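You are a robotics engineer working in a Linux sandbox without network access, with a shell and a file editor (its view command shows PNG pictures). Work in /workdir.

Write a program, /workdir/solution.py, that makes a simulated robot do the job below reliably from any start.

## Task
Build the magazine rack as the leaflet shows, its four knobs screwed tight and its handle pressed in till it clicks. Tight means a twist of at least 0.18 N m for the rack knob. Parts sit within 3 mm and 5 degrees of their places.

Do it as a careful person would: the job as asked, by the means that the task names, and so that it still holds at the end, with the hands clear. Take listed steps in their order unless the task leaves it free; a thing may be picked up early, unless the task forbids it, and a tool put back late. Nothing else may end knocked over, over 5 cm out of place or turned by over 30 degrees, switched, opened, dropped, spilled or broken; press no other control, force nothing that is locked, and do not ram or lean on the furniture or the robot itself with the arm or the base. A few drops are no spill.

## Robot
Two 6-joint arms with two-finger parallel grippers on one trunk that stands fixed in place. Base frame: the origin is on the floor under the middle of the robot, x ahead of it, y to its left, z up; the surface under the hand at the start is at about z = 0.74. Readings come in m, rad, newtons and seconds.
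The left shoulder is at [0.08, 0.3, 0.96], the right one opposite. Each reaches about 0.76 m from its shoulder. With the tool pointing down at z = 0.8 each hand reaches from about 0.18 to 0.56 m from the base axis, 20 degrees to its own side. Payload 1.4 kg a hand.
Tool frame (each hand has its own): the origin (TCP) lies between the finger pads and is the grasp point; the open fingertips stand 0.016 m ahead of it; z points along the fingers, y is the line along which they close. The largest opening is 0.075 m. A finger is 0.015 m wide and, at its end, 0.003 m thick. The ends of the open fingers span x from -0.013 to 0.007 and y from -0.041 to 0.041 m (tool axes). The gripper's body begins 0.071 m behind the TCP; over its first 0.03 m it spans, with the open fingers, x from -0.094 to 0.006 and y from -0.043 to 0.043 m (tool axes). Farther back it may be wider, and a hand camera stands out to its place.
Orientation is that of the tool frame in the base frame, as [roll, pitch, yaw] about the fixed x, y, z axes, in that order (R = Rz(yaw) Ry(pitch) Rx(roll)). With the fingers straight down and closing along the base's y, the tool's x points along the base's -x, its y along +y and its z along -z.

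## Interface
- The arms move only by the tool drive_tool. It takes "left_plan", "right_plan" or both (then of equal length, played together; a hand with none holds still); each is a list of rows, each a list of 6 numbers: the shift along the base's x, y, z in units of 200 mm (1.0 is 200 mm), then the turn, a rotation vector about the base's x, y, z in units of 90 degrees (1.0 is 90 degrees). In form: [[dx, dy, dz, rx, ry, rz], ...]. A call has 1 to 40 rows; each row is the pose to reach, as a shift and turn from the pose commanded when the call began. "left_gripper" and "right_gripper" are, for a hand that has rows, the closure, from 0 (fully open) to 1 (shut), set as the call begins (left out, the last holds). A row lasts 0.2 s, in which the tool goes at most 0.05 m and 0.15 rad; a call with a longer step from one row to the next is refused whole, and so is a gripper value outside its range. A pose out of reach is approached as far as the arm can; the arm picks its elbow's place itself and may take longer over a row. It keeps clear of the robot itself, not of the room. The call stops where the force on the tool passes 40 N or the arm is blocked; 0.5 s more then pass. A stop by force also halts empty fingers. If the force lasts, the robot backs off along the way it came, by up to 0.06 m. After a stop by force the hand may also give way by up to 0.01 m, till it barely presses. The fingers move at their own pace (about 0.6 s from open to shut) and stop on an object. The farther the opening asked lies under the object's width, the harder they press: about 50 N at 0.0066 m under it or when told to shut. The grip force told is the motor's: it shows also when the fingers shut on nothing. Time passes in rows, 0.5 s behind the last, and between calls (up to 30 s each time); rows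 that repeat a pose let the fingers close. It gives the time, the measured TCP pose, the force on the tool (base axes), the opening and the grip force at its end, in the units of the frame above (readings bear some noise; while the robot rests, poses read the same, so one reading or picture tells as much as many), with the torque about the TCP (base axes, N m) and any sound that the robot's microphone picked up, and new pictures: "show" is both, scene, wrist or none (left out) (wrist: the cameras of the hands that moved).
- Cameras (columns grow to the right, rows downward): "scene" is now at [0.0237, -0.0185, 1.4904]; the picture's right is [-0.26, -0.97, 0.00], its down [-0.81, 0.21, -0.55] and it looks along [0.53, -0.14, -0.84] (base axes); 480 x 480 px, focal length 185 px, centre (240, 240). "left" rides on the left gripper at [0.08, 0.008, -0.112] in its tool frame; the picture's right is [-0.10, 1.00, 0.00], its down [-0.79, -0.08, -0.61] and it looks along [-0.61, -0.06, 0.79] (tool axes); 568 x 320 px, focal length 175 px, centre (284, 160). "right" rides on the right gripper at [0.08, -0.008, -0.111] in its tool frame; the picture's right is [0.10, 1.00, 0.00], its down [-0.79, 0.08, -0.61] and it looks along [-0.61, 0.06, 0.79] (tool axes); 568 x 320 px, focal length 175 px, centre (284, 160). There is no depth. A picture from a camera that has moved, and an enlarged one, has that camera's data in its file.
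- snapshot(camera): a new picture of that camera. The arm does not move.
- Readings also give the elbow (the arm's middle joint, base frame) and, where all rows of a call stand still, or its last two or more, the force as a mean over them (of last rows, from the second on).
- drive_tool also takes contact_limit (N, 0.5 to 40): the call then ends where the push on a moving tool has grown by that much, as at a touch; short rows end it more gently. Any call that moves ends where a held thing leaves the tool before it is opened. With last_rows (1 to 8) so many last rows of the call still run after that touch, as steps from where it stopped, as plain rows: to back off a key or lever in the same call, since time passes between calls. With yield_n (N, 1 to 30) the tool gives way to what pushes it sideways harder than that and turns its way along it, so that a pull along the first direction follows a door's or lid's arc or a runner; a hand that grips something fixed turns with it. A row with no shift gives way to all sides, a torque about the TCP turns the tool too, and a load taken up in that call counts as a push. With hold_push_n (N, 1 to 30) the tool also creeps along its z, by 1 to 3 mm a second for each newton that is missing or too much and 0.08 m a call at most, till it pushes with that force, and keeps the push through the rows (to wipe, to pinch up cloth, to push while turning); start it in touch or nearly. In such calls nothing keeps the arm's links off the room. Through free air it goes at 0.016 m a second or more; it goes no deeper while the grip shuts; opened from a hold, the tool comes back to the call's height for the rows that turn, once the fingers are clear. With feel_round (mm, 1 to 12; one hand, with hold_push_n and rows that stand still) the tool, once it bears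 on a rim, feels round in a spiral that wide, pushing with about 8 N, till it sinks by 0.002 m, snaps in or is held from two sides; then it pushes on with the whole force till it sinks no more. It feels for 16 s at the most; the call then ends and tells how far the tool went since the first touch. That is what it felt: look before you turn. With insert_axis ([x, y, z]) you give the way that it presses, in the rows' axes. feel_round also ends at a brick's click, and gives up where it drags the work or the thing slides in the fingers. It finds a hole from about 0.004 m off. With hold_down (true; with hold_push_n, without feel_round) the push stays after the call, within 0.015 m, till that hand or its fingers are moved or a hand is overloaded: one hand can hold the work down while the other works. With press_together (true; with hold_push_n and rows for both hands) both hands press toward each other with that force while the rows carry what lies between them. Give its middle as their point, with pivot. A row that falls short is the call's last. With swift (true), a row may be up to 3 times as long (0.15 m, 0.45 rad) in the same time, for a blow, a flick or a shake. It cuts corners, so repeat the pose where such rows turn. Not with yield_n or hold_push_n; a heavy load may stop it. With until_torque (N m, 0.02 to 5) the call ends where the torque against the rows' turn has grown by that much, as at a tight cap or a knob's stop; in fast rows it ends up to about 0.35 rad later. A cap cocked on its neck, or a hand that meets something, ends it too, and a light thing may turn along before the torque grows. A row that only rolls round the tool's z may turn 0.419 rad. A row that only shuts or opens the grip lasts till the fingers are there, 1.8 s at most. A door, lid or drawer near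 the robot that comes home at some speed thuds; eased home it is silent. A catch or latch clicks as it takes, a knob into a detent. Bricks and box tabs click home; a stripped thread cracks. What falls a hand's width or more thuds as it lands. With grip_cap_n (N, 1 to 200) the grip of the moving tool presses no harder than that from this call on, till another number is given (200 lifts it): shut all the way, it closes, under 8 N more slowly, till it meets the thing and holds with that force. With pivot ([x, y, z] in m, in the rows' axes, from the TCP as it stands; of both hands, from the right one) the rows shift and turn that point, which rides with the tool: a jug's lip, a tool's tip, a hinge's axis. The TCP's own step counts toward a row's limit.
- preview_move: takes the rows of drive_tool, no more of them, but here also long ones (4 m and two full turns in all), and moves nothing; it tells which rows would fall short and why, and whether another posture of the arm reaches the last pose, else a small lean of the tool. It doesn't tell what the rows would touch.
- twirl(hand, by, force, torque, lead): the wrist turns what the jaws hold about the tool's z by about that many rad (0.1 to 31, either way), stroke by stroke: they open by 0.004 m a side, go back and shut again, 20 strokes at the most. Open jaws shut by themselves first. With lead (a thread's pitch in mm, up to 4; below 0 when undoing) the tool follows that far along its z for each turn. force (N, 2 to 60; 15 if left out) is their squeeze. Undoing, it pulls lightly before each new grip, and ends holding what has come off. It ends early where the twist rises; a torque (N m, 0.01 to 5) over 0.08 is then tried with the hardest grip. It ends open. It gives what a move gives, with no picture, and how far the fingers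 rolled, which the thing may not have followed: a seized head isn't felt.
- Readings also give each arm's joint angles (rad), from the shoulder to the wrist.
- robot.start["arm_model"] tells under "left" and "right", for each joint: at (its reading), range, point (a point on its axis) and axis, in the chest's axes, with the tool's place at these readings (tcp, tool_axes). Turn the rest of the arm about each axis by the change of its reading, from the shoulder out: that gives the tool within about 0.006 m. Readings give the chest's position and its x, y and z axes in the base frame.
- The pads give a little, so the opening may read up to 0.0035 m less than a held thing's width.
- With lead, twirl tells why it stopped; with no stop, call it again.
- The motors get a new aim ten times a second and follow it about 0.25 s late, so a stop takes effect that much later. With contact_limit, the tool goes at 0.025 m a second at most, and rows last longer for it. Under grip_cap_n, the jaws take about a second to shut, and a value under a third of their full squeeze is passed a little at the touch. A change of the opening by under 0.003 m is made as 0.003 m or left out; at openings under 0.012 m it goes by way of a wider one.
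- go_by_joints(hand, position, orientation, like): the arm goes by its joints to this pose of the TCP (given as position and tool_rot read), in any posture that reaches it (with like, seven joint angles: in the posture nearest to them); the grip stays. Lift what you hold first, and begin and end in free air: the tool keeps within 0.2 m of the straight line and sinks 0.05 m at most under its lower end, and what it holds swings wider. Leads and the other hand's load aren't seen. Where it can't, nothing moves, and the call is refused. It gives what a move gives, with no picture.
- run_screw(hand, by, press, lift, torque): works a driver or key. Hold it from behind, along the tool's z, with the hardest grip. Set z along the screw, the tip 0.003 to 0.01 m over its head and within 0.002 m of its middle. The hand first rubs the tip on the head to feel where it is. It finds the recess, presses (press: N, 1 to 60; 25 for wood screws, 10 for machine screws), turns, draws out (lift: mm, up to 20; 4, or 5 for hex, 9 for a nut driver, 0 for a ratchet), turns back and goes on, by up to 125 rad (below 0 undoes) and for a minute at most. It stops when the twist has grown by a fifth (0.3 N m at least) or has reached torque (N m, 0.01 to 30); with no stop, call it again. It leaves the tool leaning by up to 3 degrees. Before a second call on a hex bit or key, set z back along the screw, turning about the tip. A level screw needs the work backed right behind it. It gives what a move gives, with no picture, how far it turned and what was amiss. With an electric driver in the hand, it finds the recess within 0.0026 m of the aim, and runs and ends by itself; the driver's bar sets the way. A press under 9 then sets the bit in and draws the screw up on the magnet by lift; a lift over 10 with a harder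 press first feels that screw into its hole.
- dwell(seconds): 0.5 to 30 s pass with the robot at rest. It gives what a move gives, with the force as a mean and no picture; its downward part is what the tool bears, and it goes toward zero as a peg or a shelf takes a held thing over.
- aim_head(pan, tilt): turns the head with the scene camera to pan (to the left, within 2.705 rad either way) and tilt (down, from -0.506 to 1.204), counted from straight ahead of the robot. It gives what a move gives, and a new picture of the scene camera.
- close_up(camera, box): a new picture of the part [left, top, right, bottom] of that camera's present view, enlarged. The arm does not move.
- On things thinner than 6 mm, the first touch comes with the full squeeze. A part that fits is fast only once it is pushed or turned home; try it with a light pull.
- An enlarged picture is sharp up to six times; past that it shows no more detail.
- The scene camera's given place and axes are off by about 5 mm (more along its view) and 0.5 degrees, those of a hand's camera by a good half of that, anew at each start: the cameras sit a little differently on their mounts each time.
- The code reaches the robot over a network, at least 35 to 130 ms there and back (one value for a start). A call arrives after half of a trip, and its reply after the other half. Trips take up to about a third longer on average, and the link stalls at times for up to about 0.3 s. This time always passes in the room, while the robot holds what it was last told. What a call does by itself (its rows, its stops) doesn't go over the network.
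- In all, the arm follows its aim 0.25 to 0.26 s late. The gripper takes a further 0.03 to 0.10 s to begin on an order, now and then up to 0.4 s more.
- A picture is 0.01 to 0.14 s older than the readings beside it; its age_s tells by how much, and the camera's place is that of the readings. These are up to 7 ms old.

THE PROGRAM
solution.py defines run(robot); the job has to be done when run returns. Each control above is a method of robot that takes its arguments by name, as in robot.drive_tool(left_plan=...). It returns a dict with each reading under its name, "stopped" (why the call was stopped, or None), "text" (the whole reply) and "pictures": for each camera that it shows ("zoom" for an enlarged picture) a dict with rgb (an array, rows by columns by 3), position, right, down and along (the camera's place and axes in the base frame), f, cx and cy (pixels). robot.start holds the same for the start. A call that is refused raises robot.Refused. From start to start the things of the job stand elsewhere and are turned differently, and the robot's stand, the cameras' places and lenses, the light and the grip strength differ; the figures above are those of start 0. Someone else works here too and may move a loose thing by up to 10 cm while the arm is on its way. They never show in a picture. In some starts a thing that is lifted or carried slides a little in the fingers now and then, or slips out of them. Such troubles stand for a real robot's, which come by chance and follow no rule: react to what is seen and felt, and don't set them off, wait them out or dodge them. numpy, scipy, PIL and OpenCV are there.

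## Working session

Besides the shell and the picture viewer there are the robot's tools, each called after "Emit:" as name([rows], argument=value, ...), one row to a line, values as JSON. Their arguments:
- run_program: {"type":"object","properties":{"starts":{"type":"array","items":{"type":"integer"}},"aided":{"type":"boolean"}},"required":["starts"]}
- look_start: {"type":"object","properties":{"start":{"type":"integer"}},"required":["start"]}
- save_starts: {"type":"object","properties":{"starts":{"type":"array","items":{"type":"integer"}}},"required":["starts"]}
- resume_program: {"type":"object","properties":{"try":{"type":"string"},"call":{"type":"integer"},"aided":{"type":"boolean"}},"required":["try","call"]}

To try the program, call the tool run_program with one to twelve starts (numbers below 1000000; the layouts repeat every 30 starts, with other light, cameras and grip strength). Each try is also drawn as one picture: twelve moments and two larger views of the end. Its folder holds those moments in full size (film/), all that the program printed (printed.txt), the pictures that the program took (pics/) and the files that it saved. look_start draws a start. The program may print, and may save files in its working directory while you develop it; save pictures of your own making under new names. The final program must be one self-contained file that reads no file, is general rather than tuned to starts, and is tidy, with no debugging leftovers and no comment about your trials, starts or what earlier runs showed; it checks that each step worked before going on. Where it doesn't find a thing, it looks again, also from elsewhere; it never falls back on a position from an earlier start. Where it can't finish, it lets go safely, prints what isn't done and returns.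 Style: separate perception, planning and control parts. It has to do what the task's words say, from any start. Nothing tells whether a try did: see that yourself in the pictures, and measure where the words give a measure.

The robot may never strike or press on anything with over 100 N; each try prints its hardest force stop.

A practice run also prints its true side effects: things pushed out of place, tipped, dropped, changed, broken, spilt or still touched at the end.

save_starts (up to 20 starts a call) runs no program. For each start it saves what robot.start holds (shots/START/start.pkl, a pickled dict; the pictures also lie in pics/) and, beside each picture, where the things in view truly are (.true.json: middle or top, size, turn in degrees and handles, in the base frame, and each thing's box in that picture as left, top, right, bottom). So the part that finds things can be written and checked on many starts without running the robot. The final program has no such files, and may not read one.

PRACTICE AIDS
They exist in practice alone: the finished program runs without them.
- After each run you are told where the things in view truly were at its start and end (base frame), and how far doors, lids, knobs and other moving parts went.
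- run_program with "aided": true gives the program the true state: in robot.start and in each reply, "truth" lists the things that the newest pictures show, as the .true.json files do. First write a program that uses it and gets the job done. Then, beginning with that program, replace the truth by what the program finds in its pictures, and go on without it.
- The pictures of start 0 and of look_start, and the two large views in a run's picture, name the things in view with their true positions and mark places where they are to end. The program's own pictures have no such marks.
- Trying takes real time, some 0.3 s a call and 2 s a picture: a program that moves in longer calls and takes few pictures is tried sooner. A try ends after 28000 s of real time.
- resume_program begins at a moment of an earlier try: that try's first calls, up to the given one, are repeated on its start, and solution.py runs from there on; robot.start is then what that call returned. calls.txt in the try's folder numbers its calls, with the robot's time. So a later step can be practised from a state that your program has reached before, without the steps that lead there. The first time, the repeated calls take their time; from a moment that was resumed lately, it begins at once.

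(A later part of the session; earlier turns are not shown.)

```bash
cd /workdir && wc -c src/*; cat build.py exp/all.py; cat src/p6_job.py | head -c 26000
```

```text
 21528 src/p1_model.py
 17732 src/p2_fit.py
 21929 src/p3_map.py
 29917 src/p4_plan.py
  7085 src/p5_control.py
 24923 src/p6_job.py
123114 total
"""build.py            -> final solution.py (development hooks stripped)
   build.py exp/x.py [state.pkl] -> development build with main(builder) from exp/x.py"""
import glob, sys, os, re
s=''.join(open(f).read() for f in sorted(glob.glob('/workdir/src/p*.py')))
if len(sys.argv)>1:
    s+=open('/workdir/devwrap.py').read()+f"\nRESUME={os.path.abspath(sys.argv[2]) if len(sys.argv)>2 else None!r}\n"+open(sys.argv[1]).read()
else:
    s=re.sub(r'(?m)^ *(LOG|CHECK|STEP)\(.*\n','',s).rstrip('\n')+'\n'
    assert not re.search(r'\b(LOG|CHECK|STEP|TW)\(',s)
compile(s,'solution.py','exec'); open('/workdir/solution.py','w').write(s)
def main(b):
    b.build(); b.eyes.view(b.eyes.scene); CHECK(b)
# =============================================================================
# JOB
# =============================================================================

# Where to aim, in units of a part's play, as one try after another fails to go in.
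AIMS = [(0, 0)] * 3 + [(1, 0), (-1, 0), (0, 1), (0, -1)]


class Builder:
    ATTEMPTS, MOST_STEPS = 6, 70
    # Twists as read. The least has the 0.18 N m asked for, the wrist's friction and the reading's scatter in it.
    TWIST_LEAST, TWIST_WANTED = 0.33, 0.43
    PUSH_FIRM, PUSH_MOST = 24, 33

    def __init__(self, robot):
        self.world = World({side: Hand(side, (0.06, y, 0.96)) for side, y in (("left", 0.3), ("right", -0.3))})
        self.hands = list(self.world.hands.values())
        self.eyes = Eyes(robot, self.world)
        self.arms = Arms(robot, self.world, self.eyes.calibrations)
        self.preparations = [("clear the view", self.wake), ("find the parts", self.get_bearings),
                             ("place the base", self.bring_base)]
        self.setbacks = (Trouble, robot.Refused, np.linalg.LinAlgError)
        self.fastened = []
        self.checked = False

    def open_steps(self):
        """The steps that are still to do, in the leaflet's order."""
        world = self.world
        steps = self.preparations + [("set a spindle", self.set_spindle)] * len(world.free_seats(SPINDLE))
        steps += [("set a rail", self.set_rail, seat) for seat in world.free_seats(RAIL)]
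        for name, step, shape in (("screw a knob tight", self.screw_knob, KNOB),
                                  ("press in the handle", self.set_handle, HANDLE)):
            steps += [(name, step, seat) for seat in SEATS[shape] if world.seated(shape, seat) not in self.fastened]
        return steps + [("check the rack", self.inspect)] * (not self.checked)

    def next_step(self):
        """The first open step, unless the hands are free and a part has to be found or turned up before it."""
        world, steps = self.world, []
        if len(self.preparations) <= 1 and all(hand.load is None for hand in self.hands):
            steps += [(f"find a {body.name}", self.search, body) for body in world.wanted()]
            steps += [(f"turn a {part.name} up", self.lay_anew, part)
                      for part in world.waiting(RAIL) + world.waiting(KNOB) if toppled(part)]
        return (steps + self.open_steps())[0]

    def build(self):
        """Works through the steps, trying each again after a fresh look if it fails."""
        name, failures = "begin", 0
        for _ in range(self.MOST_STEPS):
            if not self.open_steps() or failures >= self.ATTEMPTS:
                break
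            try:
                if failures:
                    self.recover(afresh=failures > 1)
                name, step, *arguments = self.next_step()
                step(*arguments)
            except self.setbacks as trouble:
                print(f"Trouble while trying to {name}: {trouble}.")
                failures += 2 if isinstance(trouble, NoPlan) else 1
            else:
                self.preparations, failures = [rest for rest in self.preparations if rest[0] != name], 0
                STEP(self, name)
        if self.open_steps():
            self.give_up()

    # ---- Getting ready, and getting out of trouble

    def wake(self):
        """Lifts the hands out from among the things and draws them aside."""
        arms, (left, right) = self.arms, self.hands
        self.eyes.open({hand.side: arms.reading(hand) for hand in self.hands})
        arms.open(right, 0.03)
        paths = {right: [shift(0, 0.02, 0.04) @ right.tool.pose, shift(-0.02, 0.04, 0.09) @ right.tool.pose],
                 left: [raised(left.tool.pose, 0.04), shift(-0.02, 0, 0.09) @ left.tool.pose]}
        arms.drive(paths, SLOW)
        drawn_in = {hand: hand.kinematics.foot * (1, 0.9, 1) + (0.19, 0, 0.08) for hand in self.hands}
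        arms.drive({hand: [tool_pose(place, 0, 15 * DEG), rest_pose(hand)] for hand, place in drawn_in.items()}, FAST)

    def get_bearings(self):
        """Finds the things, and learns from them where the cameras and the hands truly are."""
        world = self.world
        for _ in range(2):
            self.eyes.survey(world.kit)
            self.eyes.level_scene_camera()
            if not world.missing:
                break
        for hand in self.hands:
            heading = hand.kinematics.heading_to(world.things()[0].place)
            place = hand.kinematics.foot + (0.29 * np.cos(heading), 0.29 * np.sin(heading), 0.05)
            self.arms.travel(hand, tool_pose(place, heading, 10 * DEG), MAX_OPENING)
            self.eyes.measure_mount(hand)
            self.eyes.look(hand)
            self.park(hand)

    def park(self, *hands):
        for hand in hands:
            if norm(hand.tool.place - rest_pose(hand)[:3, 3]) > 0.03:
                self.arms.travel(hand, rest_pose(hand))

    def make_way(self, hand, *poses):
        """Parks a hand unless it is well to its own side of where the other one is to work."""
        if min(hand.outward * (hand.tool.place[1] - pose[1, 3]) for pose in poses) < 0.2:
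            self.park(hand)

    def post(self, hand, lookout):
        if span(difference(hand.tool.pose, lookout)) > 0.03:
            self.arms.travel(hand, lookout)
            self.eyes.look(hand)

    def witness(self, hand, pose):
        """Has a hand look at a pose on the base from the side."""
        middle = self.world.base.place + 0.1 * UP
        aside = max(0.42, hand.outward * (pose[1, 3] - middle[1]) + 0.33)
        self.post(hand, plan_lookout(hand, middle, aside, self.world.obstacles()))

    def withdraw(self, hand):
        """Lets go of what is not a load, and rises if it is among the things."""
        if hand.load is None and hand_gap(hand.tool.pose, hand.opening, self.world.obstacles(hand)) > 0.03:
            return
        if hand.load is None and self.arms.squeezes(hand):
            self.arms.open(hand, hand.opening + 0.014)
        self.arms.move(hand, above(hand, hand.tool.pose, np.clip(1.02 - hand.tool.place[2], 0, 0.05)))

    def recover(self, afresh):
        """Draws the hands back and looks the table over; to begin afresh, it also puts down what they hold."""
        for hand in self.hands:
            self.withdraw(hand)
        for part in self.empty_hands() if afresh else []:
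            if part.parent is None:
                self.world.lose(part)
        self.park(*[hand for hand in self.hands if hand.load is None])
        self.eyes.survey(self.world.holders)

    def search(self, body):
        """Has all cameras look for a thing: where the head sees the like of it, where it was last, and all over."""
        eyes, cameras = self.eyes, [self.eyes.scene] + [hand.camera for hand in self.hands]
        self.park(*self.hands)
        likely = [site[:2, 3] for site in eyes.spot(body, eyes.scene)[:1]]
        for place in (*likely, body.place[:2], (0.5, 0), (0.5, -0.3), (0.5, 0.3)):
            self.park(*self.hands)
            for hand in self.hands:
                with suppress(NoPlan):
                    self.post(hand, plan_lookout(hand, np.r_[place, TABLE_Z], 0.25, self.world.obstacles(hand)))
            if any(eyes.examine(body, site) for camera in cameras for site in eyes.spot(body, camera)):
                CHECK(self, [body])
                self.park(*self.hands)
                return
        raise NoPlan(f"the {body.name} is nowhere to be seen")

    def lay_anew(self, part):
        """Gives a fallen part a quarter turn or more room; how it lies then has to be seen anew."""
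        arms = self.arms
        try:
            hand, take, opening, put = plan_relaying(self.world, part)
        except NoPlan:
            if part.shape is not KNOB:
                raise
            self.nudge(part)
            return
        spot = put @ inverse(take) @ part.pose
        self.park(self.world.partner(hand))
        self.take(hand, part, take, opening)
        self.touch_down(hand, spot)
        arms.move(hand, raised(hand.tool.pose, 8 * MM * abs(put[2, 1])))
        self.release(hand, part.pose)
        self.world.lose(part)
        back = hand.tool.pose @ shift(z=-0.025)
        arms.move(hand, back, raised(back, HANDLING[part.shape].rise))

    def nudge(self, knob):
        """Pushes a knob that cannot be gripped toward the open."""
        hand, start, end = plan_nudge(self.world, knob)
        self.park(self.world.partner(hand))
        hand.tried.append(start)
        self.reach_round(hand, knob, start, 0, HANDLING[KNOB].rise)
        self.world.lose(knob)
        self.arms.move(hand, end @ inverse(start) @ hand.tool.pose, pace=CREEP)
        self.arms.move(hand, above(hand, hand.tool.pose, HANDLING[KNOB].rise))

    def put_back(self, hand):
        """Returns the load to where it was taken from."""
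        arms, source, rise = self.arms, hand.source, HANDLING[hand.load.shape].rise
        self.make_way(self.world.partner(hand), source.pose)
        arms.travel(hand, holding(hand, source.pose, rise))
        for aside in AIMS:
            aim = source.pose @ shift(*np.multiply(aside, 2 * MM))
            arms.line_up(hand, aim, rise)
            with suppress(Trouble):
                self.eyes.sight(hand, aim, looseness=1.5)
            arms.line_up(hand, aim, rise)
            arms.feel(hand, holding(hand, aim, -2 * MM), 15)
            if peg_offsets(hand.load, aim)[:, 2].max() < 0.015:
                break
        part = self.release(hand, source.pose, source.parent)
        arms.move(hand, above(hand, hand.tool.pose, rise))
        return part

    def empty_hands(self):
        """Puts back whatever is held; returns those parts."""
        return [self.put_back(hand) for hand in self.hands if hand.load is not None]

    def give_up(self):
        """Empties the hands, draws them clear and tells what is left to do."""
        for action, hand in itertools.product((self.withdraw, self.put_back, self.park), self.hands):
            try:
                if hand.load is not None or action != self.put_back:
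                    action(hand)
            except self.setbacks as trouble:
                print(f"Trouble while letting go: {trouble}.")
        for name, count in Counter(name for name, *_ in self.open_steps()).items():
            print(f"Not done: {name}" + f" ({count} times)" * (count > 1))

    # ---- Taking and placing

    def reach_round(self, hand, body, pose, opening, rise):
        """Brings the open fingers down round a part."""
        arms, grip = self.arms, inverse(body.pose) @ pose
        arms.open(hand, opening)
        arms.travel(hand, above(hand, pose, rise))
        self.eyes.watch(hand, body)
        arms.settle(hand, above(hand, body.pose @ grip, rise), 2.5 * MM)
        arms.move(hand, raised(body.pose @ grip, 5 * MM), rests=1)
        self.eyes.watch(hand, body)
        arms.settle(hand, body.pose @ grip, 1.5 * MM)

    def take(self, hand, part, pose, opening):
        """Grips a part and lifts it."""
        rise, grip = HANDLING[part.shape].rise, inverse(part.pose) @ pose
        hand.tried.append(pose)
        self.reach_round(hand, part, pose, opening, rise)
        self.arms.shut(hand)
        if not grips(hand, part):
            self.arms.open(hand, opening)
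            self.arms.move(hand, above(hand, hand.tool.pose, rise))
            if part.parent is None:
                self.world.lose(part)
            raise Trouble(f"the fingers missed the {part.name}")
        beside = to_twist(inverse(hand.tool.pose) @ part.pose @ grip) * (1, 0, 1, 0, 1, 0)
        hand.load, hand.source, hand.tried = part, Body("source", pose=part.local, parent=part.parent), []
        part.put(hand.tool.pose @ from_twist(beside) @ inverse(grip), hand.tool)
        self.arms.move(hand, raised(hand.tool.pose, rise))

    def fetch(self, parts, seats, stroke=0):
        """Takes one of the parts that can go on to one of the seats, unless one is held already; returns the hand."""
        for hand in self.hands:
            if hand.load in parts:
                return hand
        self.empty_hands()
        for _ in range(3 if parts and parts[0].shape in (RAIL, KNOB) else 0):
            if not all(cramped(self.world, part) for part in parts):
                break
            self.lay_anew(parts[0])
            self.search(parts[0])
        hand, part, pose, opening = plan_fetch(self.world, parts, seats, stroke)
        self.make_way(self.world.partner(hand), part.pose, *seats)
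        self.take(hand, part, pose, opening)
        return hand

    def touch_down(self, hand, spot):
        """Lowers the load till it stands at a spot, which tells how deep it lies in the fingers."""
        load = hand.load
        self.arms.travel(hand, holding(hand, spot, 0.02))
        self.eyes.look(hand)
        self.arms.feel(hand, holding(hand, spot, -7 * MM), 15)
        self.eyes.look(hand)
        LOG('   touch', TW(difference(spot, load.pose)))
        load.put(raised(load.pose, spot[2, 3] - load.place[2]), hand.tool)

    def release(self, hand, pose, parent=None):
        self.arms.ease(hand)
        load, hand.load = hand.load, None
        load.put(pose, parent)
        self.arms.open(hand, HANDLING[load.shape].opening)
        return load

    def lower_in(self, hand, pose):
        """Lines the load up over its pose on the base and lowers it till it is seen to have gone in."""
        arms, base, load = self.arms, self.world.base, hand.load
        handling, seat = HANDLING[load.shape], inverse(base.pose) @ pose

        def offsets(aim):
            self.eyes.sight(hand, base.pose @ seat)
            LOG('   offsets', 1000 * peg_offsets(load, base.pose @ aim).ravel(), round(lean_of(load.pose) / DEG, 1)); CHECK(self, [load, base])
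            return peg_offsets(load, base.pose @ aim)

        self.witness(self.world.partner(hand), pose)
        arms.travel(hand, holding(hand, pose, handling.depth + 0.014))
        self.eyes.sight(hand, pose, looseness=1.5)
        for aside in AIMS:
            aim = shift(*np.multiply(aside, handling.play)) @ seat
            for _ in range(3):
                arms.line_up(hand, base.pose @ aim, handling.depth + 4 * MM)
                if norm(offsets(aim)[:, :2]).max() < handling.play:
                    break
            for push in handling.pushes:
                arms.feel(hand, holding(hand, base.pose @ aim, push), 15)
                height = offsets(seat)[:, 2].max()
                if height < handling.home:
                    return base.pose @ seat
                if height > handling.depth - 2.5 * MM:
                    break
                aim = seat
            arms.move(hand, raised(hand.tool.pose, handling.depth + 8 * MM - peg_offsets(load, pose)[:, 2].min()))
        raise Trouble(f"the {load.name} does not go in")

    def mount(self, parts, seats):
        """Fetches one of the parts and lowers it onto one of the base's seats; returns the hand and the pose."""
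        hand = self.fetch(parts, [self.world.base.pose @ seat for seat in seats])
        return hand, self.lower_in(hand, plan_leave(self.world, hand, [self.world.base.pose @ seat for seat in seats]))

    def leave(self, hand, pose):
        """Lets go of a part on the base, rises clear of it and sees that it has stayed."""
        part = self.release(hand, pose, self.world.base)
        self.arms.move(hand, raised(hand.tool.pose, HANDLING[part.shape].rise))
        self.eyes.verify(hand, [part])
        CHECK(self, [part, self.world.base])

    # ---- Step 1: the base

    def bring_base(self):
        """Slides the base to where both hands reach it, and sets the knobs where they can be taken later."""
        world = self.world
        self.empty_hands()
        for _ in range(3):
            way = plan_base_way(world)
            if span(difference(world.base.pose, way[-1])) < 0.02:
                break
            self.move_knobs([knob for knob in world.waiting(KNOB) if in_the_way(world, knob, way)], way)
            self.drag_base(way)
        if yaw_of(world.base.pose) < 0:
            world.base.put(world.base.pose @ turn(z=np.pi))
        awkward = [knob for knob in world.waiting(KNOB)
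                   if not handy(world, knob.pose, finished_beads(world, world.base.pose, [knob]))]
        self.move_knobs(awkward, [world.base.pose])

    def move_knobs(self, knobs, way):
        for knob in knobs:
            with suppress(NoPlan):
                self.move_knob([knob], free_spots(self.world, knob, way))

    def move_knob(self, knobs, spots, parent=None):
        hand = self.fetch(knobs, spots)
        spot = plan_leave(self.world, hand, spots)
        self.touch_down(hand, spot)
        knob = self.release(hand, shift(*hand.load.place), parent)
        self.arms.move(hand, raised(hand.tool.pose, HANDLING[KNOB].rise))
        self.eyes.watch(hand, knob)

    def drag_base(self, way):
        """Takes a post in each hand and draws the base along the way, as far as they reach."""
        arms, base = self.arms, self.world.base
        holds, count = plan_drag(self.world, way)
        self.park(*self.hands)
        for hand, hold in holds.items():
            self.reach_round(hand, base, base.pose @ hold, POST_OPENING, POST_RISE)
        for hand in holds:
            arms.shut(hand, 30)
        if any(abs(hand.opening - POST_WIDTH) > 3 * MM for hand in holds):
            raise Trouble("the fingers missed a post")
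        poses = [raised(pose, 4 * MM) for pose in [base.pose] + way[:count]] + [way[count - 1]]
        arms.drive({hand: [pose @ hold for pose in poses] for hand, hold in holds.items()}, SLOW, rests=1)
        lags = [sum(norm(hand.tool.place - (pose @ hold)[:3, 3]) for hand, hold in holds.items()) for pose in way]
        base.put(way[np.argmin(lags)])
        for hand in holds:
            arms.open(hand, POST_OPENING)
        arms.drive({hand: [above(hand, hand.tool.pose, POST_RISE)] for hand in holds}, SLOW)
        self.park(*self.hands)
        if not self.eyes.locate(base):
            raise Trouble("the base did not come along")
        self.eyes.survey(self.world.holders)

    # ---- Steps 2 and 3: the spindles and the rails

    def set_spindle(self):
        world = self.world
        spindles = sorted(world.waiting(SPINDLE), key=lambda spindle: norm(spindle.place - world.base.place))
        fallen = [spindle for spindle in spindles if spindle.parent is None]
        self.leave(*self.mount(spindles, world.free_seats(SPINDLE)[:None if fallen else 1]))

    def set_rail(self, seat):
        self.leave(*self.mount(self.world.waiting(RAIL), [seat]))

    # ---- Step 4: the knobs

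    def screw_knob(self, seat):
        if self.world.seated(KNOB, seat) is None:
            self.start_knob(seat)
        knob = self.world.seated(KNOB, seat)
        hand, stroke = plan_strokes(self.world, knob)
        if norm(hand.tool.place - knob.place) > 0.03:
            self.withdraw(self.world.partner(hand))
            self.make_way(self.world.partner(hand), knob.pose)
            self.reach_round(hand, knob, knob.pose @ stroke[0], HANDLING[KNOB].opening, HANDLING[KNOB].rise)
        self.run_down(hand, knob, stroke)
        self.tighten(hand, knob, stroke)
        self.fastened.append(knob)
        self.arms.move(hand, above(hand, hand.tool.pose, HANDLING[KNOB].rise))

    def start_knob(self, seat):
        """Sets a knob on its stud and turns it, pressing, till the thread has taken it."""
        world, base = self.world, self.world.base
        try:
            hand = self.fetch(world.waiting(KNOB), [base.pose @ seat], FIRST_STROKE)
        except NoPlan:
            on_rails = [base.pose @ shift(share * seat[0, 3], y, RAIL_TOP)
                        for share in (0.5, 0.25, 0) for y in (ROW_Y, -ROW_Y)]
            self.move_knob(world.waiting(KNOB), on_rails, base)
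            hand = self.fetch(world.waiting(KNOB), [base.pose @ seat], FIRST_STROKE)
        pose = plan_leave(world, hand, [base.pose @ seat], FIRST_STROKE)
        self.touch_down(hand, shift(*base.pose[:3, 0] * -0.025 * np.sign(seat[0, 3])) @ pose)
        pose = self.lower_in(hand, pose)
        stroke = [holding(hand, pose @ inverse(like), 2 * MM) for like in HANDLING[KNOB].likes[:FIRST_STROKE + 1]]
        self.arms.move(hand, *stroke, pace=FAST, pressing=True)
        self.release(hand, raised(pose, 5.5 * MM), base)

    def swing_back(self, hand, knob, stroke):
        """Takes the open fingers back to the start of the stroke; returns how high the knob stands over the rail."""
        arms, base = self.arms, self.world.base
        poses = [knob.pose @ grip for grip in stroke]
        here = np.argmin([span(difference(hand.tool.pose, pose)) for pose in poses])
        if span(difference(hand.tool.pose, poses[here])) > 0.02 or not grips(hand, knob):
            arms.open(hand, HANDLING[KNOB].opening)
            arms.move(hand, poses[here], pace=FAST)
        if arms.swing(hand, poses[here::-1], 0.038):
            raise Trouble("the fingers caught on something")
        fit = self.eyes.look(hand, {base: sliding(base, 2 * MM, 0.7 * DEG), knob: freedom((0, 0, 2 * MM))})
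        if fit.share([knob]) < 0.3:
            raise Trouble("the knob is not on its stud")
        LOG('   height', round((knob.local[2, 3] - RAIL_TOP) * 1000, 1), 'centre', TW(difference(knob.pose @ stroke[0], hand.tool.pose))); CHECK(self, [knob])
        arms.settle(hand, knob.pose @ stroke[0], 3.5 * MM)
        return knob.local[2, 3] - RAIL_TOP

    def run_down(self, hand, knob, stroke):
        """Spins a knob down to the rail with a light grip, which slips once it is there."""
        height = self.swing_back(hand, knob, stroke)
        for _ in range(int(np.ceil(height / THREAD_PITCH * 2 * np.pi / sweep_of(stroke)))):
            self.arms.swing(hand, [knob.pose @ grip for grip in stroke], 0, pressing=True, grip_cap_n=12)
            height = self.swing_back(hand, knob, stroke)
        if height > 4 * MM:
            raise Trouble("the knob does not run down")

    def tighten(self, hand, knob, stroke):
        for _ in range(100 // len(stroke)):
            self.arms.settle(hand, knob.pose @ stroke[0], 1.5 * MM)
            self.arms.shut(hand)
            twist = self.wrench(hand, knob, stroke)
            self.arms.open(hand, HANDLING[KNOB].opening)
            LOG('   peak', twist)
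            if twist >= self.TWIST_LEAST:
                knob.local[2, 3] = RAIL_TOP
                return
            self.swing_back(hand, knob, stroke)
        raise Trouble("the knob does not come tight")

    def wrench(self, hand, knob, stroke):
        """One slow stroke with the full grip, in small steps once the knob resists; returns the twist felt at rest."""
        arms, twist = self.arms, 0.0
        poses = [knob.pose @ turn(z=-angle) @ stroke[0] for angle in np.arange(0, sweep_of(stroke), 2.5 * DEG)]
        if grips(hand, knob):
            arms.drive({hand: poses}, 1.5 * SLOW, rests=3, pressing=True, until_torque=0.15)
        here = np.argmin([span(difference(hand.tool.pose, pose)) for pose in poses])
        for pose in poses[here + 1:][:20]:
            if twist < self.TWIST_WANTED and grips(hand, knob):
                arms.move(hand, pose, pace=FAST, rests=3, pressing=True)
                twist = max(twist, arms.twist_felt(hand))
        return twist

    # ---- Step 5: the handle

    def set_handle(self, seat):
        arms, handle = self.arms, self.world.handle
        if self.world.seated(HANDLE, seat) is None:
            self.fetch(self.world.waiting(HANDLE), [self.world.base.pose @ seat])
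            arms.clicked = False
            self.leave(*self.mount([handle], [seat]))
        hand, pose = plan_press(self.world)
        self.make_way(self.world.partner(hand), pose)
        self.reach_round(hand, handle, raised(pose, 3 * MM), ASTRIDE, 0.03)
        pose = hand.tool.pose
        for depth in np.arange(8, 40, 3) * MM:
            stopped = arms.drive({hand: [raised(pose, -depth)]}, CREEP, rests=2, pressing=True)
            if stopped or arms.push_felt(hand) > (self.PUSH_FIRM if arms.clicked else self.PUSH_MOST):
                break
        arms.drive({hand: [raised(pose, 0.01)]}, SLOW)  # this may stop as the grip leaves the fingertips
        arms.move(hand, raised(pose, 0.03))
        if not arms.clicked:
            raise Trouble("the handle does not click")
        self.fastened.append(handle)

    def inspect(self):
        """Looks the rack over from the head and from both ends, and draws the hands clear."""
        base = self.world.base
        for hand in self.hands:
            self.witness(hand, base.pose)
        self.eyes.verify(self.hands[0], [part for part in self.world.things(base) if part is not base])
        self.park(*self.hands)
        self.checked = True


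def run(robot):
    Builder(robot).build()
```

```bash
cd /workdir && mkdir -p bak/11 && cp src/* bak/11/ && ls runs/032_start120/*.pkl | tail -20; cat exp/inj.py; ./py build.py exp/all.py
```

```text
runs/032_start120/state_212.pkl
runs/032_start120/state_243.pkl
runs/032_start120/state_276.pkl
runs/032_start120/state_29.pkl
runs/032_start120/state_309.pkl
runs/032_start120/state_341.pkl
runs/032_start120/state_372.pkl
runs/032_start120/state_4.pkl
runs/032_start120/state_418.pkl
runs/032_start120/state_452.pkl
runs/032_start120/state_491.pkl
runs/032_start120/state_543.pkl
runs/032_start120/state_579.pkl
runs/032_start120/state_628.pkl
runs/032_start120/state_661.pkl
runs/032_start120/state_680.pkl
runs/032_start120/state_696.pkl
runs/032_start120/state_714.pkl
runs/032_start120/state_730.pkl
runs/032_start120/state_770.pkl
def drop(b,p,spot,tip=0):
    w=b.world; LOG('== inject',p.name,spot[:3,3]*1000); _print('inject',p.name,_ROBOT.n)
    hand=b.fetch([p],[raised(spot,.17)]); beads=w.obstacles(hand)
    for z in np.arange(.005,.2,.01):
        G=[displaced(g,np.r_[0,0,0,g[:3,1]*t*DEG]) for g in [holding(hand,spot@l,z) for l in HANDLING[p.shape].likes] for t in ({tip,-tip} if tip else (0,-15,15))]
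        m,g=max(((merit(hand,g,.042,beads,.04),g) for g in G),key=lambda o:o[0])
        if m>-np.inf: break
    if m==-np.inf: b.put_back(hand); return
    LOG('== height',z); b.arms.travel(hand,g); b.release(hand,p.pose); w.lose(p); b.recover(False)
COUNT={}
def until(b,name):
    w=b.world; COUNT[name]=n=COUNT.get(name,0)+1; B=w.base.pose; v=int(w.tray.place[0]*1e5)%2
    try:
        if name=='set a rail' and n==1 and v: drop(b,w.waiting(RAIL)[0],B@shift(-.03,-.125))
        k=w.waiting(KNOB)
        if name=='screw a knob tight' and n==1: drop(b,min(k,key=lambda k:k.place[1]),B@shift(-.12,-.103),0 if v else 40)
        if name=='screw a knob tight' and n==2: drop(b,max(k,key=lambda k:k.place[1]),B@shift(.178,-.03),55)
    except Trouble as t: LOG('!! inject',t); b.recover(False)
    return name=='screw a knob tight' and n==4
def main(b):
    global UNTIL
    UNTIL=until
    Builder.run_down=lambda s,h,k,st: None
    Builder.tighten=lambda s,h,k,st: None
    b.build()
```

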